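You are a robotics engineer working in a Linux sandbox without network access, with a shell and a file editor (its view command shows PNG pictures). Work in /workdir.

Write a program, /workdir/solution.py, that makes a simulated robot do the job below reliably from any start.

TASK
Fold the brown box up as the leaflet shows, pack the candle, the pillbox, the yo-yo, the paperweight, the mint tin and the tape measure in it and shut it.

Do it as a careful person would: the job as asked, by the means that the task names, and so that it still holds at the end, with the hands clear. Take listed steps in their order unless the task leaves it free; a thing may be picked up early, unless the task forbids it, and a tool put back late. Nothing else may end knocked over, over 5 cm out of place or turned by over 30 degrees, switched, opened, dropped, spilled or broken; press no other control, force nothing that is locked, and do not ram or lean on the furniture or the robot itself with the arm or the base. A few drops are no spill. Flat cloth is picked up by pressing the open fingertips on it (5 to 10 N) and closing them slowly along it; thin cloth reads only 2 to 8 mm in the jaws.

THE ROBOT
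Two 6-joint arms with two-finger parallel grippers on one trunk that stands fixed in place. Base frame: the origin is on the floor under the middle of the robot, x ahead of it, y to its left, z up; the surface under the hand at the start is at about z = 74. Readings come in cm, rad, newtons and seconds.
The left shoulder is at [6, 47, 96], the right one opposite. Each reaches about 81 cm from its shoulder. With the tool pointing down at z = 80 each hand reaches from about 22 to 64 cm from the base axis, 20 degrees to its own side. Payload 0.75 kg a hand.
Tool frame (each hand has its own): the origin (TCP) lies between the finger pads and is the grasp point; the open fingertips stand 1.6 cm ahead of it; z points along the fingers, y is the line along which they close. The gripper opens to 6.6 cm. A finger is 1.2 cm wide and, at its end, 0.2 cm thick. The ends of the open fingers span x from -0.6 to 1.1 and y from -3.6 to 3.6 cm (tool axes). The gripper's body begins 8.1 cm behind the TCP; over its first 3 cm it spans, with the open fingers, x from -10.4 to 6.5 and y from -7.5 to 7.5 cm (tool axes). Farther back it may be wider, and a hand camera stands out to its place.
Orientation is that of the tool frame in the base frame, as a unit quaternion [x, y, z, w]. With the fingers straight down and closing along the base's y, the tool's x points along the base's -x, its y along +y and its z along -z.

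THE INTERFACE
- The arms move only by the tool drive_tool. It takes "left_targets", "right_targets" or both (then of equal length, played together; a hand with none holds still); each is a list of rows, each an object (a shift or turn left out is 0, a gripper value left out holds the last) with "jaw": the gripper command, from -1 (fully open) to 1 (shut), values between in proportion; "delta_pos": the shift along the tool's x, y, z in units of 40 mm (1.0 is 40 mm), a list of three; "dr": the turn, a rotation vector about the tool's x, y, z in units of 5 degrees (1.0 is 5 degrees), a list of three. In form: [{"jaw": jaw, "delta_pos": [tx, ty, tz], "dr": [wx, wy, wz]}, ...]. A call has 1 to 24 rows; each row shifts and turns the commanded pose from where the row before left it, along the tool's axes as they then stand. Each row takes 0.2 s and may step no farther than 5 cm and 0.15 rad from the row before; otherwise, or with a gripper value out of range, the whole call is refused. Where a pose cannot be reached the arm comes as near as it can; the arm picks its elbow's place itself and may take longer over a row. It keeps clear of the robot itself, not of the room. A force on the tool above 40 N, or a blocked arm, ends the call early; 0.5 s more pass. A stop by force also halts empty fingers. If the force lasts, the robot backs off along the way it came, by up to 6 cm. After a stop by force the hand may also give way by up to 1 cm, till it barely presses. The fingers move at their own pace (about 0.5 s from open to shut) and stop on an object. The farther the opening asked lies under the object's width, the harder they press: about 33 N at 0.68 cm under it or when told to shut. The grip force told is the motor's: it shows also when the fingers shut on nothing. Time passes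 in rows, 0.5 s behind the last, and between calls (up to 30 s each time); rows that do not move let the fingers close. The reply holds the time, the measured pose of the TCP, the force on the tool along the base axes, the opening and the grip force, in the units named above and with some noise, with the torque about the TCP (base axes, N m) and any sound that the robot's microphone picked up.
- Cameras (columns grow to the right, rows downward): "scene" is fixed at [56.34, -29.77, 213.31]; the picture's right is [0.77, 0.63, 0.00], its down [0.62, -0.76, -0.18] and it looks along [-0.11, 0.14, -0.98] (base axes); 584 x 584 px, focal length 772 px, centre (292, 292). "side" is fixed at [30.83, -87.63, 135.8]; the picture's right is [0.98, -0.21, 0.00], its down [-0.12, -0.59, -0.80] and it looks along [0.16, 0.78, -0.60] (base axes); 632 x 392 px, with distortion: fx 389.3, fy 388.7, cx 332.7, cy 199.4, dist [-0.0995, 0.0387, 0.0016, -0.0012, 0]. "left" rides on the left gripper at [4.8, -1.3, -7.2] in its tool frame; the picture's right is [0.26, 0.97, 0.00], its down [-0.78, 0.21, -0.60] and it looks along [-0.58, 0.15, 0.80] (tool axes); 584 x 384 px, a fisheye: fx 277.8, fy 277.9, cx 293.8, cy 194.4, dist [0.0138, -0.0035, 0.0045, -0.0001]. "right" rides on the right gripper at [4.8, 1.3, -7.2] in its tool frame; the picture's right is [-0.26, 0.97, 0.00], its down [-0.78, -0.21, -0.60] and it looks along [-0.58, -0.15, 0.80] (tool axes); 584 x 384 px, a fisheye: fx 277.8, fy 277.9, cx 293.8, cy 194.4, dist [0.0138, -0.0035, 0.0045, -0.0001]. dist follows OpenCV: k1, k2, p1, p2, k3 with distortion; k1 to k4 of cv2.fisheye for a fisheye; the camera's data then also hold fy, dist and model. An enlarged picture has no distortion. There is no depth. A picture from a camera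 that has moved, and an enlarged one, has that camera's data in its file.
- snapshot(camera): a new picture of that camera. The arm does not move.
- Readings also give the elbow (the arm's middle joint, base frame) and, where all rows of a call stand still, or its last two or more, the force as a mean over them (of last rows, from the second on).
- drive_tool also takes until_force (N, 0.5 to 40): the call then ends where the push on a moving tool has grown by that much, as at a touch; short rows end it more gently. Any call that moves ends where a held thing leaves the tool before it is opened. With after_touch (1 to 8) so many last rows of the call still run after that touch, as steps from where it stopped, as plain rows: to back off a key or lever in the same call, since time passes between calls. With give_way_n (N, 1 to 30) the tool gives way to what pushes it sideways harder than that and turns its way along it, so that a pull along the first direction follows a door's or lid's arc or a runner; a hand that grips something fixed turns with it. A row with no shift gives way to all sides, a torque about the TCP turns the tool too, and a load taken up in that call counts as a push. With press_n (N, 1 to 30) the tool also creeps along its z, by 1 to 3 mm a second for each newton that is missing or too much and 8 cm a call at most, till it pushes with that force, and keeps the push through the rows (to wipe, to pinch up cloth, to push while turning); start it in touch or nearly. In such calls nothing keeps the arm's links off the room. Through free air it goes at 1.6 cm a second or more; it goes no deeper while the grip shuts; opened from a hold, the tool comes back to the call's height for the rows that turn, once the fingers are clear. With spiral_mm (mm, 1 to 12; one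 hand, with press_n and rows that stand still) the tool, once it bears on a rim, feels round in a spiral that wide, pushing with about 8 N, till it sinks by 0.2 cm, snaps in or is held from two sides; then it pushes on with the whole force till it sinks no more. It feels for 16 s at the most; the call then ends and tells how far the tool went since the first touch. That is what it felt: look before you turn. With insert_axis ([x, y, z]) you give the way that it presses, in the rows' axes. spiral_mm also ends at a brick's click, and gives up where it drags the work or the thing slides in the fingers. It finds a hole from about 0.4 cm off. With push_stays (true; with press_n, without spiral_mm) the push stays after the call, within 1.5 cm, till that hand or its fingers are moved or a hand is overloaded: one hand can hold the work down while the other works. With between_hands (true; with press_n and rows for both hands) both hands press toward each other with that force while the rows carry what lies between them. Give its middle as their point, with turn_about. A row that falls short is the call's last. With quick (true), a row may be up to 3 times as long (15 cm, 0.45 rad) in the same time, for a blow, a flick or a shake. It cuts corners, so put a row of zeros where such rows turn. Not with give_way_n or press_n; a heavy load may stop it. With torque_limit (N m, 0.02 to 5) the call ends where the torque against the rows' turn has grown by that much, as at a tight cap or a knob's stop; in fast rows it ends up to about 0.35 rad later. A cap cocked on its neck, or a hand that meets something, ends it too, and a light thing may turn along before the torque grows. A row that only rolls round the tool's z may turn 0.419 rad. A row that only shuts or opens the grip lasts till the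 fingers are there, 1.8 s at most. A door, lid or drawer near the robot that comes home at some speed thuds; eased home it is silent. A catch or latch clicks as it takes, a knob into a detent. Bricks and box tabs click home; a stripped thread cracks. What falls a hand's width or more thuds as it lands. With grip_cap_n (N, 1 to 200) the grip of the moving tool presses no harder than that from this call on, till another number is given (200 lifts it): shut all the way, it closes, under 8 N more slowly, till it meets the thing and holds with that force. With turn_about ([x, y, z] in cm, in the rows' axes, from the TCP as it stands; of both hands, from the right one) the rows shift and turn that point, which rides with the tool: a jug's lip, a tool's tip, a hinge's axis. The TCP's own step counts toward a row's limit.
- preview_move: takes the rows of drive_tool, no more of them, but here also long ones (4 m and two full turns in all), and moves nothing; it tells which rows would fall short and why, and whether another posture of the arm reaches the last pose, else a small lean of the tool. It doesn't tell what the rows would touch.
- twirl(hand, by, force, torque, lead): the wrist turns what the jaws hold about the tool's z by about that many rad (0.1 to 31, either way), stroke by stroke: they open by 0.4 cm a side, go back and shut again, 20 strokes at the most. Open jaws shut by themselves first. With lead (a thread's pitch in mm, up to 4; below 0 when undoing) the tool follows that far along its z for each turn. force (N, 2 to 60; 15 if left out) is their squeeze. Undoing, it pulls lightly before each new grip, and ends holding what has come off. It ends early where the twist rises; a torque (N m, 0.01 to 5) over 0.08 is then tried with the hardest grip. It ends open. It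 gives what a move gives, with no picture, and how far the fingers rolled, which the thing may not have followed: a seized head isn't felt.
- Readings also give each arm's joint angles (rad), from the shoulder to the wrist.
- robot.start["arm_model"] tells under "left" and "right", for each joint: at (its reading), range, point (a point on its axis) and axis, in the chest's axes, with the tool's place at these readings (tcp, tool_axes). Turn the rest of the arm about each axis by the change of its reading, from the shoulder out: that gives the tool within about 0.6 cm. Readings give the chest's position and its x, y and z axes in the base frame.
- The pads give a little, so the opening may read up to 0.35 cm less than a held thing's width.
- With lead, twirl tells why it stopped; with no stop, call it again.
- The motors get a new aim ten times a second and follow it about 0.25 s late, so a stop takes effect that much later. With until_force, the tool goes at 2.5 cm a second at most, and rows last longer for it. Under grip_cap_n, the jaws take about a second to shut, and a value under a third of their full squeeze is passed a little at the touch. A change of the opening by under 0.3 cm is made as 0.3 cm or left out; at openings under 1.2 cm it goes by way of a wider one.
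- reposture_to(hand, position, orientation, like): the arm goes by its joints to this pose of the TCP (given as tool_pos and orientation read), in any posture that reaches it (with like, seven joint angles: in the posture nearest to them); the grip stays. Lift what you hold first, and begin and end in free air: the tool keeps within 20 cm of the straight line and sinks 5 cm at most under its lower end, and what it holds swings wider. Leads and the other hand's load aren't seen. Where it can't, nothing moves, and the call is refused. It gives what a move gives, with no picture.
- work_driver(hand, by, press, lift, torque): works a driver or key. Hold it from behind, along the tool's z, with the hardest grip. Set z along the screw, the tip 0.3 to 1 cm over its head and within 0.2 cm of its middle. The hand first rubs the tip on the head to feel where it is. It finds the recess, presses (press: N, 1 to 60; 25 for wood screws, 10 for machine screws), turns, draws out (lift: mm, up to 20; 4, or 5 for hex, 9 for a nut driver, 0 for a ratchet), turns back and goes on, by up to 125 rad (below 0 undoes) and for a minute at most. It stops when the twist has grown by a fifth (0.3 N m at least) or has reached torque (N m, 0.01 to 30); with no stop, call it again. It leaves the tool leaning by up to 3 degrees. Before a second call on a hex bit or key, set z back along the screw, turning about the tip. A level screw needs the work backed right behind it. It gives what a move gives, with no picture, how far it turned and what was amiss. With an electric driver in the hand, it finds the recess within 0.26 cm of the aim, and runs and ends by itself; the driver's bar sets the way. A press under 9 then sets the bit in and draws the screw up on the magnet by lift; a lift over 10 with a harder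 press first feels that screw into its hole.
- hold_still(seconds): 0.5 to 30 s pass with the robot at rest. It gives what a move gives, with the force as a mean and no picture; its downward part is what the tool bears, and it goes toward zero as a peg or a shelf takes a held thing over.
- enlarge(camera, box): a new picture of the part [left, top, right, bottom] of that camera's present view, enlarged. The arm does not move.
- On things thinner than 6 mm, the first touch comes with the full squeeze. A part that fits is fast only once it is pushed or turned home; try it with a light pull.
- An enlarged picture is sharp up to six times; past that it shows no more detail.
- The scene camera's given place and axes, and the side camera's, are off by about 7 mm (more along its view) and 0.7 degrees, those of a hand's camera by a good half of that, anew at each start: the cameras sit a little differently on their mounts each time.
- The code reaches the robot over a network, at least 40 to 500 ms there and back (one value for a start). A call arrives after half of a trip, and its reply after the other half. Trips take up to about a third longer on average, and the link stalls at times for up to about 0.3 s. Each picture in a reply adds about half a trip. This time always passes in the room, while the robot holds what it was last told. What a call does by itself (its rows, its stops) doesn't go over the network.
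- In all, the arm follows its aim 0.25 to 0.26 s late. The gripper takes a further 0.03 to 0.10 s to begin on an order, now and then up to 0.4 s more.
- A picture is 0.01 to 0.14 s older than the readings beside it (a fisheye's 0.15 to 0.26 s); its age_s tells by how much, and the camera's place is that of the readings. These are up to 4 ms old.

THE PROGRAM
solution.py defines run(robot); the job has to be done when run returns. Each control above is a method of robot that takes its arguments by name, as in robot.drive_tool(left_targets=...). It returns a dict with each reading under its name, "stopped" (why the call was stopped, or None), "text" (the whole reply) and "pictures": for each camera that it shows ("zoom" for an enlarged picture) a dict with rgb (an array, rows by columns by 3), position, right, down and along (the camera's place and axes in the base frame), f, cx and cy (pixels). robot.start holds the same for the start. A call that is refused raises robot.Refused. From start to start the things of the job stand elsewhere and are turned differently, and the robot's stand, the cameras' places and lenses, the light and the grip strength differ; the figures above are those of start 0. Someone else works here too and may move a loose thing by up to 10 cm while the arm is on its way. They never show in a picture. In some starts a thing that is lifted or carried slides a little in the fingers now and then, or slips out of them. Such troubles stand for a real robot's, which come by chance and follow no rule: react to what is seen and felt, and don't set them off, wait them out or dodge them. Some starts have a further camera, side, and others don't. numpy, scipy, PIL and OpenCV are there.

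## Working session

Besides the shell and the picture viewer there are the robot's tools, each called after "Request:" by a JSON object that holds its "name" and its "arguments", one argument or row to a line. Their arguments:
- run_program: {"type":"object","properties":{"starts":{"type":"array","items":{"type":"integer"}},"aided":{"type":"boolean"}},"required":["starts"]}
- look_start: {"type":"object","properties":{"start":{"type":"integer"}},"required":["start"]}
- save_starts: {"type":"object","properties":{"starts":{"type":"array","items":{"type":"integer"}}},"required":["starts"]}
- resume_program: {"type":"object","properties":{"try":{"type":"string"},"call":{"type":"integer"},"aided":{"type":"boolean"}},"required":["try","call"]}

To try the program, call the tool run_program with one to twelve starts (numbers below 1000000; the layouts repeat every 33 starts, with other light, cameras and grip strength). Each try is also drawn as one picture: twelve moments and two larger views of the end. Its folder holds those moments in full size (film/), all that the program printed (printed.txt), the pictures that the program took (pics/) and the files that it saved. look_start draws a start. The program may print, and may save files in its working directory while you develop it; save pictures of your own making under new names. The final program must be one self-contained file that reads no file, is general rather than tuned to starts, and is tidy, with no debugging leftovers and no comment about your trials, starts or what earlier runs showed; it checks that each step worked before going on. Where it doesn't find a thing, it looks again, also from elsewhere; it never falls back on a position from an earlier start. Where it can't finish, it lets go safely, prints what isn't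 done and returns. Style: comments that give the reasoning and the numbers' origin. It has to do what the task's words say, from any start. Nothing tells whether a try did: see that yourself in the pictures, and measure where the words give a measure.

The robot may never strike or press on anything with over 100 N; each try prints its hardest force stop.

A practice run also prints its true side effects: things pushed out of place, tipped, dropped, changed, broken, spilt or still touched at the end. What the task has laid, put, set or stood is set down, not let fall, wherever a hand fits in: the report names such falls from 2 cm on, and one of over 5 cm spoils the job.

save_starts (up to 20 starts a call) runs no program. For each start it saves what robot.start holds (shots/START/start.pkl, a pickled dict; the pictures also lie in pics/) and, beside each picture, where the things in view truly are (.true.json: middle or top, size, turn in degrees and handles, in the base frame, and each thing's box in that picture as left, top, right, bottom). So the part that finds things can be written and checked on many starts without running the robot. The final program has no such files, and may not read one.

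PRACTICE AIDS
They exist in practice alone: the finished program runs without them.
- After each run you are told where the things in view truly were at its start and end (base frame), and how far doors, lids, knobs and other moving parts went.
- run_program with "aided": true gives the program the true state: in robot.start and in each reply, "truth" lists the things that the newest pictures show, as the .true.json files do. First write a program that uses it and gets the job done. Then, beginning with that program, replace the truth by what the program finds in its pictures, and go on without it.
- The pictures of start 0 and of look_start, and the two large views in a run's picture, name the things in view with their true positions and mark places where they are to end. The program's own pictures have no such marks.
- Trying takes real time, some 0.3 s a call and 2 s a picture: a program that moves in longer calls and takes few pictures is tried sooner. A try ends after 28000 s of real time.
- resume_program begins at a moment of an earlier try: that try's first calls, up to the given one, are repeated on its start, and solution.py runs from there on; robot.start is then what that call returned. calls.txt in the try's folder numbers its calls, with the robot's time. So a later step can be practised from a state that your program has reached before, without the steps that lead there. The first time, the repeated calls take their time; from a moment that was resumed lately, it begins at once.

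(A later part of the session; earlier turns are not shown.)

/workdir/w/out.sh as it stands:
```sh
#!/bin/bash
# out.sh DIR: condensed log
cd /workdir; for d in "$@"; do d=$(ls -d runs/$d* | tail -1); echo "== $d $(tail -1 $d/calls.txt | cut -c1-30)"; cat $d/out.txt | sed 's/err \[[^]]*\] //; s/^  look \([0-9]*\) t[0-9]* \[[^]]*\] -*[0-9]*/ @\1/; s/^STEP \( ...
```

Request:
{"name": "run_program", "arguments": {
  "starts": [1,4],
  "aided": true
}}

```text
start 1: the program ran to its end; ended at 945 s after 581 calls; force stops 2, the hardest at 40 N; side effects: favour box lid is still touched; picture: runs/070_start1/film.png
truly, at the start (base frame, cm): brown box middle [44.0, -12.8, 74.1], turned 177.0 degrees; candle middle [52.3, 16.7, 76.2], turned 95.0 degrees; brown box inside top [43.9, -13.0, 74.3], turned 177.0 degrees; pillbox middle [51.5, 25.7, 75.8], turned 95.0 degrees; yo-yo middle [43.3, 15.9, 76.2], turned 95.0 degrees; paperweight middle [42.5, 24.9, 75.9], turned 95.0 degrees; mint tin middle [34.3, 15.1, 75.7], turned 95.0 degrees; tape measure middle [33.8, 24.1, 75.7], turned 95.0 degrees; brown box right front ear middle [32.2, -1.0, 74.1], turned to -0.0 degrees (shut 90.0, open 0.0); brown box right side middle [31.6, -12.1, 74.1], turned to 0.0 degrees (shut 90.0, open 0.0); blue kit board middle [42.9, 20.4, 74.4], turned 95.0 degrees; brown box front wall middle [44.6, -1.9, 74.1], turned to -0.0 degrees (shut 90.0, open 0.0); brown box wall top middle [44.7, 0.7, 74.1], turned to -0.0 degrees (shut 90.0, open 0.0); brown box right back ear middle [30.9, -23.0, 74.1], turned to 0.0 degrees (shut 90.0, open 0.0); brown box inner wall middle [44.9, 3.2, 74.1], turned to 0.0 degrees (shut 90.0, open 0.0); brown box back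 wall middle [43.3, -23.7, 74.1], turned to -0.0 degrees (shut 90.0, open 0.0)
truly, at the end (base frame, cm): brown box middle [27.6, -49.2, 109.0], turned 143.0 degrees; candle middle [52.3, 16.7, 76.2], turned 95.0 degrees; brown box inside top [27.5, -49.4, 108.9], turned 143.0 degrees; pillbox middle [51.5, 25.7, 75.8], turned 95.0 degrees; yo-yo middle [43.3, 15.9, 76.2], turned 95.0 degrees; paperweight middle [42.5, 24.9, 75.9], turned 95.0 degrees; mint tin middle [34.3, 15.1, 75.7], turned 95.0 degrees; tape measure middle [33.8, 24.1, 75.7], turned 95.0 degrees; brown box right lid wing middle [24.3, -64.4, 90.9], turned to 89.1 degrees (shut 90.0, open 0.0); brown box lid middle [30.7, -67.2, 97.9], turned to -2.3 degrees (shut 90.0, open 0.0); brown box lid flap middle [32.5, -75.4, 92.6], turned to 0.1 degrees (shut 90.0, open 0.0); brown box right back ear middle [22.7, -55.1, 99.0], turned to 62.5 degrees (shut 90.0, open 0.0); brown box back wall middle [28.9, -58.5, 103.4], turned to -1.9 degrees (shut 90.0, open 0.0); brown box left lid wing middle [34.3, -71.8, 105.8], turned to 91.0 degrees (shut 90.0, open 0.0); brown box left back ear middle [30.9, -61.2, 111.2], turned to 61.5 degrees (shut 90.0, open 0.0); brown box right side middle [20.4, -46.1, 102.1], turned to 89.7 degrees (shut 90.0, open 0.0)
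truly, parts that move: brown box right front ear turns from 90 (shut) to 0 (open) degrees: -0 at the start, -55.1 to 129.4 on the way, 89.6 at the end; brown box right side turns from 90 (shut) to 0 (open) degrees: 0 at the start, 0 to 153.7 on the way, 89.7 at the end; brown box front wall turns from 90 (shut) to 0 (open) degrees: -0 at the start, -0.1 to 90.6 on the way, 89.4 at the end; brown box wall top turns from 90 (shut) to 0 (open) degrees: -0 at the start, -0 to 97.7 on the way, 80.9 at the end; brown box right back ear turns from 90 (shut) to 0 (open) degrees: 0 at the start, -55 to 127 on the way, 62.5 at the end; brown box inner wall turns from 90 (shut) to 0 (open) degrees: 0 at the start, -0.5 to 108.8 on the way, 98.1 at the end; brown box back wall turns from 90 (shut) to 0 (open) degrees: -0 at the start, -2.6 to 0.3 on the way, -1.9 at the end; brown box lid flap turns from 90 (shut) to 0 (open) degrees: 0 at the start, 0 to 0.1 on the way, 0.1 at the end

start 4: the program ran to its end; ended at 510 s after 335 calls; force stops 2, the hardest at 41 N; side effects: none; picture: runs/070_start4/film.png
truly, at the start (base frame, cm): brown box middle [40.2, -18.7, 74.1], turned -160.0 degrees; candle middle [33.9, 16.7, 76.2], turned -84.0 degrees; brown box inside top [40.3, -18.9, 74.3], turned -160.0 degrees; pillbox middle [34.9, 7.7, 75.8], turned -84.0 degrees; yo-yo middle [42.9, 17.6, 76.2], turned -84.0 degrees; paperweight middle [43.9, 8.7, 75.9], turned -84.0 degrees; mint tin middle [51.8, 18.6, 75.7], turned -84.0 degrees; tape measure middle [52.6, 9.6, 75.7], turned -84.0 degrees; blue kit board middle [43.4, 13.2, 74.4], turned -84.0 degrees; brown box inner wall middle [34.9, -3.6, 74.1], turned to 0.0 degrees (shut 90.0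, open 0.0); brown box left front ear middle [48.2, -4.1, 74.1], turned to -0.0 degrees (shut 90.0, open 0.0); brown box wall top middle [35.7, -6.0, 74.1], turned to -0.0 degrees (shut 90.0, open 0.0); brown box front wall middle [36.6, -8.5, 74.1], turned to -0.0 degrees (shut 90.0, open 0.0); brown box right front ear middle [24.8, -12.4, 74.1], turned to -0.0 degrees (shut 90.0, open 0.0); brown box right side middle [28.5, -22.9, 74.1], turned to 0.0 degrees (shut 90.0, open 0.0); brown box left side middle [51.9, -14.6, 74.1], turned to 0.0 degrees (shut 90.0, open 0.0)
truly, at the end (base frame, cm): brown box middle [38.7, -22.1, 74.2], turned -172.0 degrees; candle middle [33.9, 16.7, 76.2], turned -84.0 degrees; brown box inside top [38.8, -22.3, 74.3], turned -172.0 degrees; pillbox middle [34.9, 7.7, 75.8], turned -84.0 degrees; yo-yo middle [42.9, 17.6, 76.2], turned -84.0 degrees; paperweight middle [43.9, 8.7, 75.9], turned -84.0 degrees; mint tin middle [51.8, 18.6, 75.7], turned -84.0 degrees; tape measure middle [52.6, 9.6, 75.7], turned -84.0 degrees; brown box right front ear middle [29.3, -13.7, 77.0], turned to 63.1 degrees (shut 90.0, open 0.0); brown box right side middle [28.1, -23.5, 76.3], turned to 75.6 degrees (shut 90.0, open 0.0); brown box front wall middle [37.3, -11.3, 74.2], turned to -0.1 degrees (shut 90.0, open 0.0); brown box wall top middle [36.9, -8.7, 74.1], turned to 0.1 degrees (shut 90.0, open 0.0); brown box inner wall middle [36.6, -6.2, 74.2], turned to 0.1 degrees (shut 90.0, open 0.0); brown box left front ear middle [46.0, -11.4, 77.2], turned to 63.0 degrees (shut 90.0, open 0.0); brown box right back ear middle [31.6, -32.6, 76.9], turned to 62.8 degrees (shut 90.0, open 0.0); brown box left side middle [49.6, -20.6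, 76.3], turned to 69.4 degrees (shut 90.0, open 0.0)
truly, parts that move: brown box inner wall turns from 90 (shut) to 0 (open) degrees: 0 at the start, 0 to 0.1 on the way, 0.1 at the end; brown box left front ear turns from 90 (shut) to 0 (open) degrees: -0 at the start, -9.6 to 126.4 on the way, 63 at the end; brown box wall top turns from 90 (shut) to 0 (open) degrees: -0 at the start, -0 to 0.1 on the way, 0.1 at the end; brown box front wall turns from 90 (shut) to 0 (open) degrees: -0 at the start, -0.1 to 0.1 on the way, -0.1 at the end; brown box right front ear turns from 90 (shut) to 0 (open) degrees: -0 at the start, -27.4 to 128.7 on the way, 63.1 at the end; brown box right side turns from 90 (shut) to 0 (open) degrees: 0 at the start, 0 to 146.9 on the way, 75.6 at the end; brown box left side turns from 90 (shut) to 0 (open) degrees: 0 at the start, 0 to 141.4 on the way, 69.4 at the end; brown box back wall turns from 90 (shut) to 0 (open) degrees: -0 at the start, -0.2 to -0 on the way, 0 at the end
```

```bash
cd /workdir; W=200 w/out.sh 070_start1 070_start4; ls -l --time-style=full-iso runs/070_start1/d001* runs/070_start4/d001* runs/070_start1/out.txt runs/070_start4/out.txt
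```

```text
== runs/070_start1 581 945.0 s snapshot
cal right 8 [-0. -0.17 0.14 1.94 -2.78 0.4 ] [-0.45 0.05 0.86] t 40.9; carry to [ 41. -13.] -4.0;cal left 15 [-0.22 -0.06 -0.1 -1.08 -0.19 -2.52] [0.37 0.71 0.56] t 100.6
92 folding the far side:; STOP 107 row 2 (right hand): the held thing left the tool; the comma; @113 fs18; STOP 128 row 1 (right hand): the held thing left the tool; the comma; @134 fs45; @155 fs76; @175 fs81
175 folding the near side:; carry to [ 41. -13.] 0.0; STOP 201 row 2 (right hand): the held thing left the tool; the comma; @207 ns27; STOP 221 row 6 (right hand): the held thing left the tool; the comma; @230 ns84 nbe0/-24
230 turning the near front ear in:; way r (20, 1) 1.1; @250 ns76 nfe66 nbe0/-24
250 turning the near back ear in:; way r (24, -1) 2.6; @270 ns76 nbe63/63
270 turning the far back ear in:; carry to [ 36. -15.] 0.0; way r (24, -1) 4.3; @302 fs75 fbe62/62
302 turning the far front ear in:; way r (20, 1) 0.5; @323 fs78 ffe62
323 folding the wall top:; STOP 337 row 2 (right hand): the held thing left the tool; the comma; @343 T15; @362 T15 nbe55/63; @379 T30 nbe63
379 raising the front wall:; way l (-40, 0) 2.6; @398 F32 T34 fs74 ns70 nfe68; way l (-40, 0) 2.7; @418 F38 ffe66
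418 rolling the inner wall into its slots:; carry to [ 41. -11.] 4.0; @430 T30/23 fs79 ffe74; way l -12 1.1; way l (10, -1) 1.9; 461 click, click; @471 F90
471 folding the far wing:; STOP 486 row 2 (right hand): the held thing left the tool; the comma; @492 fw21/28; @513 fw93/91
513 folding the near wing:; @528 nw3/1; STOP 542 row 7 (right hand): the force on the tool passed its limit ;Stopped (the force on the tool passed its limit at 40 N); looking again.; @547 nw30/30; STOP 563 row 4 (right hand): the force on the tool passed its limit ;Stopped (the force on the tool passed its limit at 40 N); looking again.;Giving up: the box is not to be seen. Not done: folding the near wing, folding the tuck, squaring the back ears, raising the back wall, packing the candle, the pillbox, the yo-yo, the paperweight, the;
== runs/070_start4 335 509.8 s drive_tool
cal right 8 [-0. 0.14 -0.45 0.78 -1.42 -1.97] [ 0.42 -0.13 -0.25] t 29.1; carry to [ 40. -17.] 12.0;cal left 16 [-0.02 0.22 -0.16 -3.03 2. -0.04] [ 0.43 -0.21 -0.37] t 87.5
83 folding the far side:; way r (-1, 45) 0.2; @101 fs15/17; STOP 112 row 6 (right hand): the force on the tool passed its limit ;Stopped (the force on the tool passed its limit at 40 N); looking again.; @119 fs30; STOP 132 row 6 (right hand): the held thing left the tool; the comma; STOP 135 row 2 (right hand): the held thing left the tool; the comma; @141 fs76; @161 fs82
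161 folding the near side:; carry to [ 40. -19.] -16.0; @187 ns22/28; STOP 203 row 3 (right hand): the force on the tool passed its limit ;Stopped (the force on the tool passed its limit at 41 N); looking again.; @209 ns75/76; @228 ns81/83 nfe0/-9 nbe0/-9
228 turning the near front ear in:; way r (20, 1) 1.3; @248 ns80/80 nfe63/64 nbe0/-9
248 turning the near back ear in:; @268 ns75/76 nbe62/63
268 turning the far back ear in:; way r (20, -1) 0.0; @290 fs75 fbe64
290 turning the far front ear in:; carry to [ 39. -21.] 8.0; @301 fs82; way r (20, 1) 1.1; @324 fs70 ffe60/63
324 folding the wall top:; 325 ['right hand out of reach, approached as far as the arm can: row 9 (row 9: the arm would meet the other arm; short by 0.5 cm and 0.017 rad)'];Stopped (the right hand fell short); looking again.; @329 T3/0; 330 ['right hand out of reach, approached as far as the arm can: row 9 (row 9: the arm would meet the other arm; short by 1.0 cm and 0.035 rad)'];Stopped (the right hand fell short); looking again.; @334 T3/0 ffe64/63; 335 ['right hand out of reach, approached as far as the arm can: row 9 (row 9: the arm would meet the other arm; short by 1.1 cm and 0.035 rad)'];lution.py", line 394, in travel; self.follow(rise + across + drop + [pose], quick=True); ~~~~~~~~~~~^^^^^^^^^^^^^^^^^^^^^^^^^^^^^^^^^^^^^^^^^^^; File "solution.py", line 332, in follow; row = self.send(rows[first:first + 24], quick); File "solution.py", line 2389, in send; try: return _send(self, rows, quick); ~~~~~^^^^^^^^^^^^^^^^^^^; File "solution.py", line 347, in send; raise Snag(f"the {self.hand} hand fell short");<run_path>.Snag: the right hand fell short

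-rw-r--r-- 1 agent agent 1706898 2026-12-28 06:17:33.960691437 +0000 runs/070_start1/d001_look.pkl
-rw-r--r-- 1 agent agent    3327 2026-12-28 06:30:51.348625316 +0000 runs/070_start1/out.txt
-rw-r--r-- 1 agent agent 1705997 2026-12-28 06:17:26.427576662 +0000 runs/070_start4/d001_look.pkl
-rw-r--r-- 1 agent agent    3128 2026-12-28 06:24:43.656610983 +0000 runs/070_start4/out.txt
```

View /workdir/runs/070_start1/film.png

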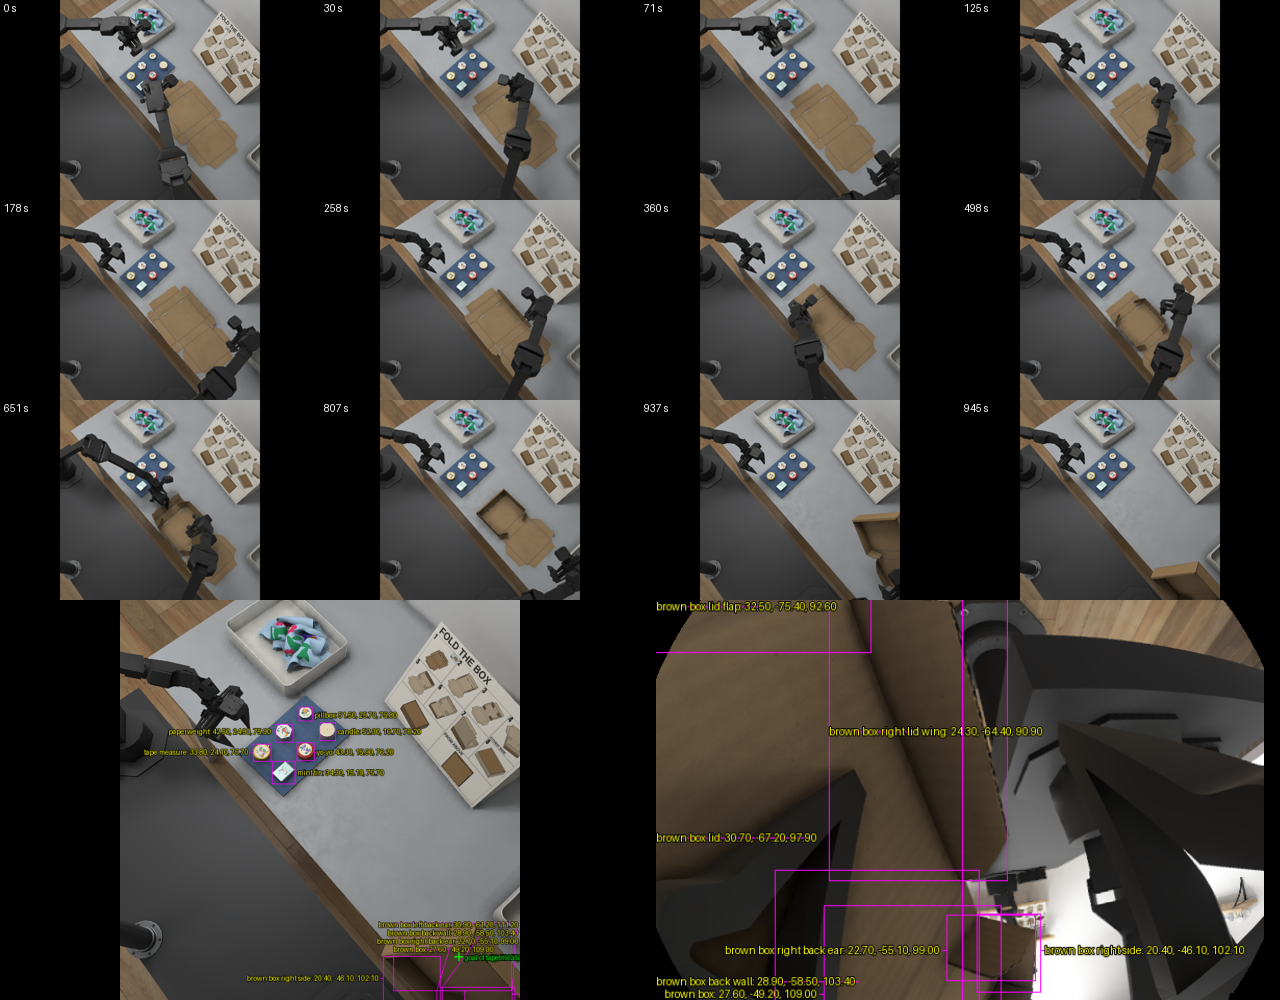

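```bash
cd /workdir; awk '$1>=513 || /^STOP/' runs/070_start1/trace.txt | tail -48 | cut -c1-260; echo; grep -n -B8 "passed its limit" runs/070_start4/trace.txt | cut -c1-260; ls runs/070_start1/film
```

```text
519 856 r 2  [-10.96 -22.5    0.18] e [ 0.01 -0.05 -0.14] F [-0. -1. 12.] p12 w5.9/5.87 f0.1 way [-1  1 -1  1  1 -1] t [0.  0.1 0.1]
520 857 r 2  [-10.96 -22.5    0.18] e [ 0.   -0.06 -0.16] F [-3. -2. 17.] p24 w5.9/5.85 f0.0 way [-1  1 -1  1  1 -1] t [0.  0.1 0.1]
521 858 r 2  [-10.96 -22.5    0.18] e [-0.   -0.07 -0.16] F [ 0.  1. 25.] p31 w5.9/5.85 f0.1 way [-1  1 -1  1  1 -1] t [0.  0.1 0.1]
522 864 r 2  [-10.96 -22.5    0.18] e [-0.06 -0.06 -0.17] F [-4. -1. 26.] p31 w0.0/5.64 f8.8 way [-1  1 -1  1  1 -1] t [0.  0.1 0.1]
523 866 r 7  [-10.13 -22.5    2.44] e [ 0.75 -0.04 -1.29] F [-4. -2. 10.] p31 w0.0/2.43 f0.1 way [-1  1 -1  1  1 -1] t [0.  0.1 0.1]
524 867 r 2  [-10.13 -22.5    2.44] e [-0.23 -0.17 -0.59] F [ 0.  0. -4.] p0 w0.0/0.87 f0.0 way [-1  1 -1  1  1 -1] t [0.  0.1 0.1]
525 869 r 8  [-11.38 -22.5    1.17] e [ 0.05  0.04 -0.14] F [ 9.  3. -7.] p0 w6.6/6.59 f0.0 way [ 1 -1  1 -1 -1  1] t [0.  0.1 0.1]
526 873 r 15 Q [ -3.88 -35.52  18.  ] e [-0.1   0.07 -0.32] F [-1. -0. -7.] p0 w6.6/6.59 f0.1 way [-1 -1 -1  1  1 -1] t [0. 0. 0.]
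529 878 r 17 Q [-10.97 -22.5    7.31] e [-0.02 -0.06 -0.17] F [3. 0. 5.] p0 w5.9/5.91 f0.0 way [ 1  1  1 -1 -1  1] t [0. 0. 0.]
531 880 r 3  [-10.97 -22.5    0.91] e [ 0.08 -0.07 -0.1 ] F [3. 1. 5.] p0 w5.9/5.91 f0.1 way [ 1  1  1 -1 -1  1] t [0. 0. 0.]
532 881 r 1  [-10.97 -22.5    0.91] e [-0.11 -0.06 -0.15] F [ 7.  3. -8.] p0 w5.9/5.91 f0.0 way [ 1 -1  1 -1  1  1] t [-0.1  0.1  0.1]
533 882 r 1  [-10.97 -22.5    0.91] e [-0.1   0.03 -0.03] F [ 0. -0. -8.] p0 w5.9/5.91 f0.0 way [ 1 -1 -1  1  1 -1] t [0.  0.1 0.2]
534 882 r 1  [-10.97 -22.5    0.91] e [-0.07  0.06  0.01] F [-2. -1. -7.] p0 w5.9/5.91 f0.0 way [-1 -1 -1  1  1 -1] t [0.1 0.1 0.2]
535 883 r 2  [-10.97 -22.5    0.21] e [0.01 0.05 0.  ] F [-6. -3.  5.] p0 w5.9/5.91 f0.0 way [-1  1 -1 -1 -1  1] t [0.1 0.1 0.2]
536 884 r 1  [-10.96 -22.5    0.18] e [-0.13 -0.05 -0.15] F [-8. -4.  5.] p5 w5.9/5.91 f0.2 way [-1  1 -1  1  1 -1] t [0.1 0.1 0.2]
537 885 r 2  [-10.96 -22.5    0.18] e [-0.12 -0.06 -0.18] F [-7. -4. 11.] p12 w5.9/5.91 f0.0 way [-1  1 -1  1  1 -1] t [0.1 0.1 0.2]
538 886 r 2  [-10.96 -22.5    0.18] e [-0.11 -0.08 -0.18] F [-7. -3. 15.] p24 w5.9/5.89 f0.1 way [-1  1 -1  1  1 -1] t [0.1 0.1 0.2]
539 887 r 2  [-10.96 -22.5    0.18] e [-0.11 -0.08 -0.18] F [-7. -3. 20.] p34 w5.9/5.89 f0.0 way [-1  1 -1  1  1 -1] t [0.1 0.1 0.2]
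540 888 r 2  [-10.96 -22.5    0.18] e [-0.09 -0.09 -0.18] F [-7. -3. 26.] p39 w5.9/5.87 f0.0 way [-1  1 -1  1  1 -1] t [0.1 0.1 0.2]
541 894 r 2  [-10.96 -22.5    0.18] e [ 0.12 -0.11 -0.15] F [-2. -1. 23.] p39 w0.0/5.36 f8.8 way [-1  1 -1  1  1 -1] t [0.1 0.1 0.2]
STOP stopped in row 7 (right hand): the force on the tool passed its limit at 40 N (the readings are from after the stop); the commanded pose is now the measured one
542 896 r 7  [-10.17 -22.5    2.34] e [ 0.21 -0.1  -0.74] F [10.  3. -6.] p0 w0.0/3.88 f0.1 way [-1  1 -1  1  1 -1] t [0. 0. 0.]
543 897 r 2  [ -9.96 -22.6    1.6 ] e [-0.19  0.05  0.33] F [ 3.  0. 19.] p0 w5.4/5.11 f0.0 way [-1  0  1  1  0 -1] t [0. 0. 0.]
544 898 r 4  [ -8.04 -22.6   10.91] e [-0.3   0.01 -0.85] F [-2. -0. -7.] p0 w5.4/5.4 f0.1 way [-1 -1 -1 -1  1  1] t [0. 0. 0.]
545 902 r 16 Q [ -4.08 -35.64  18.  ] e [-0.22  0.01 -0.71] F [10. -4. -1.] p0 w6.6/6.59 f0.0 way [-1 -1  1  1 -1 -1] t [0. 0. 0.]
548 907 r 14 Q [-10.22 -22.5    7.3 ] e [-0.16 -0.1  -0.77] F [2. 1. 6.] p0 w6.6/6.59 f0.1 way [ 1  1  1 -1 -1  1] t [0. 0. 0.]
550 909 r 3  [-10.22 -22.5    0.8 ] e [-0.15 -0.07 -0.67] F [1. 0. 6.] p0 w6.6/6.57 f0.0 way [ 1  1  1 -1 -1  1] t [0. 0. 0.]
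551 910 r 1  [-10.22 -22.5    0.8 ] e [-0.13 -0.03 -0.32] F [-1. -1. -8.] p0 w6.6/6.59 f0.0 way [ 1 -1 -1 -1  1  1] t [0.1 0.1 0.5]
552 910 r 1  [-10.22 -22.5    0.8 ] e [ 0.05  0.05 -0.11] F [-2. -1. -9.] p0 w6.6/6.59 f0.0 way [ 0 -1 -1 -1  1  0] t [0.2 0.1 0.7]
553 911 r 1  [-10.22 -22.5    0.3 ] e [-0.06  0.03 -0.12] F [-4. -2.  5.] p5 w6.6/6.57 f0.0 way [ 0  1  0 -1 -1  0] t [0.2 0.1 0.7]
554 912 r 2  [-10.22 -22.5    0.3 ] e [ 0.07  0.06 -0.14] F [-2.  0.  5.] p8 w6.6/6.59 f0.0 way [ 0  1  0 -1 -1  0] t [0.2 0.1 0.7]
555 913 r 2  [-10.22 -22.5    0.3 ] e [ 0.1   0.05 -0.15] F [-6. -2. 13.] p20 w6.6/6.57 f0.1 way [ 0  1  0 -1 -1  0] t [0.2 0.1 0.7]
556 914 r 2  [-10.22 -22.5    0.3 ] e [ 0.1   0.05 -0.15] F [-6. -2. 17.] p27 w6.6/6.57 f0.0 way [ 0  1  0 -1 -1  0] t [0.2 0.1 0.7]
557 915 r 2  [-10.22 -22.5    0.3 ] e [ 0.11  0.03 -0.16] F [ 0.  0. 24.] p32 w6.6/6.54 f0.0 way [ 0  1  0 -1 -1  0] t [0.2 0.1 0.7]
558 916 r 3  [ -9.88 -22.5    0.3 ] e [-0.    0.03 -0.15] F [-9. -3. 24.] p32 w5.1/5.99 f8.2 way [-1  1 -1 -1  1 -1] t [0.2 0.1 0.7]
559 918 r 6  [ -9.46 -22.5    1.06] e [ 0.01  0.05 -0.17] F [-12.  -4.  27.] p32 w4.5/5.21 f7.0 way [-1  1 -1  1  1 -1] t [0.2 0.1 0.7]
560 920 r 6  [ -8.74 -22.5    1.46] e [ 0.31  0.01 -0.35] F [-13.  -4.  28.] p32 w3.4/3.48 f0.0 way [-1  1 -1  1  1 -1] t [0.2 0.1 0.7]
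561 922 r 6  [ -7.96 -22.5    1.39] e [ 0.16  0.02 -0.32] F [-17.  -6.  32.] p32 w2.6/2.34 f0.0 way [-1  1 -1  1  1 -1] t [0.2 0.1 0.7]
562 924 r 6  [ -7.45 -22.5    0.96] e [ 0.06  0.05 -0.34] F [-17.  -6.  33.] p32 w1.2/0.95 f0.0 way [-1  1 -1  0  1 -1] t [0.2 0.1 0.7]
STOP stopped in row 4 (right hand): the force on the tool passed its limit at 40 N (the readings are from after the stop); the commanded pose is now the measured one
563 925 r 4  [ -7.17 -22.5    0.67] e [-0.21  0.06 -0.14] F [9. 3. 3.] p0 w0.4/0.72 f26.9 way [-1  1 -1  0  1 -1] t [0. 0. 0.]
564 927 r 2  [ -7.38 -22.44   0.53] e [-0.3   0.02  0.51] F [7. 2. 6.] p0 w2.2/2.13 f0.1 way [ 0  0  1  0  0 -1] t [0. 0. 0.]
565 928 r 4  [ -5.24 -22.42   9.63] e [-0.2  -0.13 -0.  ] F [-0. -1. -8.] p0 w2.2/2.05 f2.2 way [-1 -1 -1  1  1  1] t [0. 0. 0.]
566 933 r 20 Q [ -5.44 -35.81  18.  ] e [-0.12 -0.07  0.1 ] F [12. -4. -1.] p0 w6.6/6.59 f0.0 way [-1 -1  1  1 -1 -1] t [0. 0. 0.]
567 934 r 1 Q [ -5.44 -35.81  18.  ] e [-0.14 -0.05  0.1 ] F [11. -4. -1.] p0 w6.6/6.59 f0.0 way [-1 -1  1  1 -1 -1] t [0. 0. 0.]
570 937 r 6 Q [ -7.3  -44.22  18.  ] e [-0.2   0.09  0.15] F [-8.  6. -3.] p0 w6.6/6.59 f0.2 way [-1  1 -1 -1  1 -1] t [0. 0. 0.]
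574 941 r 8 Q [-14.35 -42.3   18.  ] e [-0.19  0.01  0.05] F [  5. -10.  -1.] p0 w6.6/6.59 f0.1 way [-1 -1  1  1 -1  1] t [0. 0. 0.]
578 944 r 5 Q [  6.66 -51.36  18.  ] e [-0.11  0.1   0.14] F [-6.  9. -2.] p0 w6.6/6.59 f0.2 way [ 1  1 -1 -1  1 -1] t [0. 0. 0.]

59-103 137 r 17 Q [11.78 -0.    7.3 ] e [ 0.08 -0.01 -0.06] F [3. 2. 5.] p0 w6.6/6.55 f0.1 way [ 1  1  1 -1 -1 -1] t [0. 0. 0.]
60-105 139 r 3  [11.78 -0.    0.8 ] e [ 0.03  0.03 -0.03] F [1. 2. 4.] p0 w6.6/6.55 f0.0 way [ 1  1  1 -1 -1 -1] t [0. 0. 0.]
61-106 140 r 1  [11.78 -0.    0.3 ] e [-0.09 -0.02 -0.15] F [-4. -3. 10.] p5 w6.6/6.58 f0.6 way [ 1  1  1 -1 -1 -1] t [0. 0. 0.]
62-107 140 r 2  [11.78 -0.    0.3 ] e [-0.09 -0.03 -0.14] F [ 7.  7. 12.] p8 w6.6/6.58 f0.3 way [ 1  1  1 -1 -1 -1] t [0. 0. 0.]
63-108 142 r 2  [11.78 -0.    0.3 ] e [-0.09 -0.03 -0.14] F [ 0.  0. 18.] p17 w6.6/6.58 f0.4 way [ 1  1  1 -1 -1 -1] t [0. 0. 0.]
64-109 142 r 2  [11.78 -0.    0.3 ] e [-0.12 -0.03 -0.14] F [ 2.  1. 20.] p20 w6.6/6.55 f0.1 way [ 1  1  1 -1 -1 -1] t [0. 0. 0.]
65-110 144 r 3  [11.49  0.    0.3 ] e [-0.15 -0.02 -0.15] F [ 8.  6. 22.] p20 w5.2/5.82 f9.9 way [ 1  1  1 -1 -1  0] t [0. 0. 0.]
66-111 146 r 6  [11.12  0.    1.38] e [-0.08  0.03 -0.13] F [ 8.  5. 19.] p20 w4.9/5.43 f10.4 way [ 1  1  1 -1 -1  1] t [0. 0. 0.]
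67:STOP stopped in row 6 (right hand): the force on the tool passed its limit at 40 N (the readings are from after the stop); the commanded pose is now the measured one
--
138-195 288 r 2  [-11.62  -0.     0.3 ] e [-0.02  0.07 -0.07] F [-4. -5. 18.] p20 w6.6/6.44 f0.1 way [ 1  1 -1  1 -1  1] t [0.1 0.3 0. ]
139-196 289 r 2  [-11.62  -0.     0.3 ] e [-0.01  0.07 -0.06] F [-5. -7. 19.] p24 w6.6/6.41 f0.0 way [ 1  1 -1  1 -1  1] t [0.1 0.3 0. ]
140-197 290 r 2  [-11.62  -0.     0.3 ] e [-0.01  0.07 -0.06] F [-5. -7. 24.] p27 w6.6/6.41 f0.0 way [ 1  1 -1  1 -1  1] t [0.1 0.3 0. ]
141-198 292 r 3  [-11.3  -0.    0.3] e [-0.    0.05 -0.06] F [-2. -4. 21.] p27 w5.2/5.71 f9.5 way [-1  1 -1  1  1 -1] t [0.1 0.3 0. ]
142-199 293 r 6  [-10.89  -0.     1.33] e [ 0.06  0.02 -0.2 ] F [-8. -6. 20.] p27 w4.7/5.1 f5.2 way [-1  1 -1  1  1 -1] t [0.1 0.3 0. ]
143-200 296 r 6  [-10.08  -0.     1.99] e [ 0.   -0.02 -0.36] F [-13.  -9.  24.] p27 w3.9/4.03 f3.6 way [-1  1 -1  1  1 -1] t [0.1 0.3 0. ]
144-201 298 r 6  [-9.35 -0.    1.55] e [ 0.71  0.03 -0.34] F [-9. -9. 25.] p27 w2.8/2.49 f0.0 way [-1  1 -1 -1  1 -1] t [0.1 0.3 0. ]
145-202 299 r 6  [-8.73  0.    0.86] e [-0.01  0.16 -0.11] F [-14. -10.  29.] p27 w0.9/1.15 f9.1 way [-1  1 -1 -1  1 -1] t [0.1 0.3 0. ]
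146:STOP stopped in row 3 (right hand): the force on the tool passed its limit at 41 N (the readings are from after the stop); the commanded pose is now the measured one
00_0s.png
01_30s.png
02_71s.png
03_125s.png
04_178s.png
05_258s.png
06_360s.png
07_498s.png
08_651s.png
09_807s.png
10_937s.png
11_945s.png
```

```bash
cd /workdir; cat s/a_geo.py
```

```text
"""Fold a roll-end mailer box from its flat blank, pack six things in it and shut it.

Lengths are in cm, forces in N, angles in degrees unless they are joint angles or named as radians.

The job follows the leaflet: side walls, ears, front wall, inner wall into its slots, lid wings and tuck,
back wall; then the things go in and the lid is shut. Every step runs in a loop of look, check, act, so a
step that did not take, or a thing that was moved, is simply met again from what the pictures show.

Two facts shape all the folding. The creases are stiffer than the blank is heavy, so a flap only folds
while something holds the card beside its crease. And a crease springs back to about 0.55 of the angle it
was bent to, less 5 degrees, so a flap that has to stand upright is first bent nearly double.
"""
import copy
import re
from typing import NamedTuple, Optional

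import cv2
import numpy as np
from scipy.optimize import least_squares
from scipy.spatial.transform import Rotation

# ------------------------------------------------------------------------------------------------ geometry

X, Y, UP = np.eye(3)
TABLE = 74.0    # height of the table top in the base frame
TIP = 1.75      # from the TCP to where the fingertips bear on a surface
WIDE = 6.6      # the gripper's full opening


def vec(*values):
    return np.array(values, float)


def unit(v):
    return v / np.linalg.norm(v, axis=-1, keepdims=True)


def sin(degrees):
    return np.sin(np.radians(degrees))


def cos(degrees):
    return np.cos(np.radians(degrees))


def spin(rotation_vector):
    return Rotation.from_rotvec(rotation_vector).as_matrix()


def rotation_vector(matrix):
    return Rotation.from_matrix(matrix).as_rotvec()


def turn(axis, degrees):
    """Rotation matrix, or a stack of them for an array of angles."""
    return spin(np.multiply.outer(np.radians(degrees), axis))


class Pose(NamedTuple):
    """Place and axes of the tool, with the opening to ask for there (None keeps the last)."""
    p: np.ndarray
    R: np.ndarray
    opening: Optional[float] = None

    def shifted(self, by):
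        return self._replace(p=self.p + by)

    def turned(self, rotation, about):
        return self._replace(p=about + rotation @ (self.p - about), R=rotation @ self.R)

    def pitched(self, degrees, about):
        """Leant about the closing line, which leaves the pads' planes as they are."""
        return self.turned(turn(self.R[:, 1], degrees), about)

    def opened(self, opening):
        return self._replace(opening=opening)

    @property
    def tips(self):
        """The point midway between the fingertips."""
        return self.p + self.R[:, 2] * TIP


def hand_at(tips, along, across, opening=None):
    """The pose whose fingers point `along`, close along `across` and end either side of `tips`."""
    return Pose(tips - along * TIP, np.c_[np.cross(across, along), across, along], opening)


def straddle(tip, out, roll, width, sign, opening=None):
    """One fingertip on `tip`, the other `width` away in the direction `out` raised by `roll`.

    `sign` picks between the two hand orientations that do this."""
    across = out * cos(roll) + UP * sin(roll)
    return hand_at(tip + across * width / 2, out * sin(roll) - UP * cos(roll), sign * across, opening)


def straddle_outer(tip, out, roll, width, sign, opening=None):
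    """As `straddle`, but `tip` is the place of the outer fingertip."""
    return straddle(tip - (out * cos(roll) + UP * sin(roll)) * width, out, roll, width, sign, opening)


# ----------------------------------------------------------------------------------------------- arm model
# Link lengths and joint ranges are those of robot.start["arm_model"]; the arms mirror each other.

SIDE = {"right": 1, "left": -1}
UPPER_ARM, FOREARM, HAND = vec(6, 0, 30), 30.0, 19.97
JOINT_RANGE = np.array([[-3.05, 3.05], [-1.81, 1.22], [0.04, 3.1], [-3.05, 3.05], [-1.83, 2.19],
                        [-3.05, 3.05]])
# Radians that each joint yields per N m; the drives are soft enough to press by aiming past a surface.
SOFTNESS = vec(6, 2.5, 2.5, 10, 14, 40) / 1000
# Radians that each joint hangs below its aim when the upper arm, the forearm or the hand stands out level.
DROOP = np.array([[0, 0, 0], [12.7, 12.3, 1.75], [0, 4.8, 0.7], [0, 0, 4.6], [0, 0, 4.6], [0, 0, 0]]) / 1000
# Radians by which friction leaves each joint short of its aim; the shoulder's share grows with its load.
DEAD_BAND, DEAD_BAND_PER_SAG = vec(2.2, 3, 6.5, 1.9, 3.4, 2.6) / 1000, vec(0, 0.54, 0, 0, 0, 0)
# Points on the hand's outline in tool axes: fingers, finger rail, hand camera and the larger camera housing.
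HAND_OUTLINE = np.array([(x, s * y, z) for s in (1, -1) for x, y, z in (
    (0.3, 3.5, 1.6), (0, 4.8, -1.4), (0, 5.4, -2.8), (0, 6, -4.4), (2.5, 7.5, -7.3), (-2.5, 7.5, -7.3),
    (6.2, 2, -6.6), (-10.7, 2.5, -9))])


def shoulder(hand):
    return vec(6, -47 * SIDE[hand], 96)


def linkage(hand, q):
    """Tool place and axes at these joint angles, with a point on each joint's axis and its direction."""
    mirror = SIDE[hand]
    p, R, points, axes = shoulder(hand), np.eye(3), [], []
    links = (0 * UP, UPPER_ARM, FOREARM * UP, 0 * UP, 0 * UP, HAND * UP)
    for angle, axis, link in zip(q, (mirror * UP, Y, Y, mirror * UP, Y, mirror * UP), links):
        points.append(p)
        axes.append(R @ axis)
        R = R @ spin(axis * angle)
        p = p + R @ link
    return p, R, np.array(points), np.array(axes)


def forward(hand, q):
    return Pose(*linkage(hand, q)[:2])


def inverse(hand, p, R):
    """Elbow-up joint angles for one pose or for arrays of poses; NaN where the arm is too short."""
    wrist = p - R[..., 2] * HAND - shoulder(hand)
    out = np.hypot(wrist[..., 0], wrist[..., 1])
    upper, kink = np.linalg.norm(UPPER_ARM), np.arctan2(UPPER_ARM[0], UPPER_ARM[2])
    with np.errstate(invalid="ignore"):
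        elbow = np.arccos((out ** 2 + wrist[..., 2] ** 2 - upper ** 2 - FOREARM ** 2) / (2 * upper * FOREARM))
    heading = np.arctan2(wrist[..., 1], wrist[..., 0])
    lift = np.arctan2(out, wrist[..., 2]) - np.arctan2(FOREARM * np.sin(elbow), upper + FOREARM * np.cos(elbow))
    ch, sh, cp, sp = np.cos(heading), np.sin(heading), np.cos(lift + elbow), np.sin(lift + elbow)
    forearm = np.stack([np.stack([ch * cp, sh * cp, -sp], -1), np.stack([-sh, ch, 0 * ch], -1),
                        np.stack([ch * sp, sh * sp, cp], -1)], -2)
    M, mirror = forearm @ R, SIDE[hand]
    return np.stack([mirror * heading, lift - kink, elbow + kink, mirror * np.arctan2(M[..., 1, 2], M[..., 0, 2]),
                     np.arccos(np.clip(M[..., 2, 2], -1, 1)),
                     mirror * np.arctan2(M[..., 2, 1], -M[..., 2, 0])], -1)


def body_of(hand, q, opening=WIDE):
    """Balls, as rows of centre and radius, that cover the arm and its hand."""
    p, R, points, _ = linkage(hand, q)
    links = [(*(a + (b - a) * k), 6.0) for a, b in ((points[1], points[2]), (points[2], points[4]))
             for k in np.linspace(0, 1, 7)]
    fingers = [(0.3, s * (opening / 2 + 0.27 * k), TIP - k, 0.9 + 0.3 * k) for s in (1, -1)
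               for k in (0, 1, 2.2, 3.6, 5.2)]
    balls = np.array(fingers + [(0, 5, -9, 4), (0, -5, -9, 4), (0, 0, -13, 7), (-7.5, 0, -12, 5), (5, 0, -8, 2.5)])
    return np.r_[links, np.c_[p + balls[:, :3] @ R.T, balls[:, 3]]]


def hidden_by(balls, eye, points):
    """Which of the points the balls hide from the eye."""
    centres, radii = balls[:, :3] - eye, balls[:, 3]
    squares = (centres ** 2).sum(1)
    along = unit(points - eye) @ centres.T
    return ((along > 0) & (squares - along ** 2 < radii ** 2) & (squares > (radii + 2) ** 2)).any(-1)


def outline_of(p, R):
    return p[..., None, :] + HAND_OUTLINE @ np.swapaxes(R, -1, -2)


def ease(hand, p, R):
    """How much room, roughly in cm, the arm has to spare at these poses; below 0 it cannot work there.

    It keeps off the stretched elbow, the straight wrist, the joints' ends (the shoulder needs some travel
    left to press with) and the robot's own platform, which the robot refuses to come nearer than x = 18."""
    q = inverse(hand, p, R)
    stretch = 60.0 - np.linalg.norm(p - R[..., 2] * HAND - shoulder(hand), axis=-1)
    body = outline_of(p, R)
    platform = (body[..., 0] - np.where(body[..., 2] < 86, 18.5, 15.5)).min(-1)
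    joints = np.minimum.reduce([(1.16 - q[..., 1]) * 25, (q[..., 4] - 0.27) * 12, (2.1 - q[..., 4]) * 12,
                                (2.9 - abs(q[..., 3])) * 12, (2.95 - abs(q[..., 5])) * 12])
    return np.fmin(np.minimum(stretch, platform), joints)


def reaches(hand, poses, spare=0.0):
    return ease(hand, np.array([k.p for k in poses]), np.array([k.R for k in poses])).min() >= spare


def eased(hand, pose, about=None, spare=0.0):
    """The pose leant toward the shoulder, about the fingertips, just as far as it takes to reach it."""
    axis = unit(np.cross(pose.p - shoulder(hand), UP))
    leant = [pose.turned(turn(axis, k), pose.tips if about is None else about) for k in range(45)]
    room = ease(hand, np.array([k.p for k in leant]), np.array([k.R for k in leant]))
    return leant[np.argmax(np.minimum(room, spare))]


def sag_of(hand, q):
    """How far the arm's own weight turns each joint from its aim."""
    _, R, points, axes = linkage(hand, q)
    return np.cross(axes, DROOP @ unit(np.array([points[2] - points[1], points[4] - points[2], R[:, 2]]))) @ -UP
```

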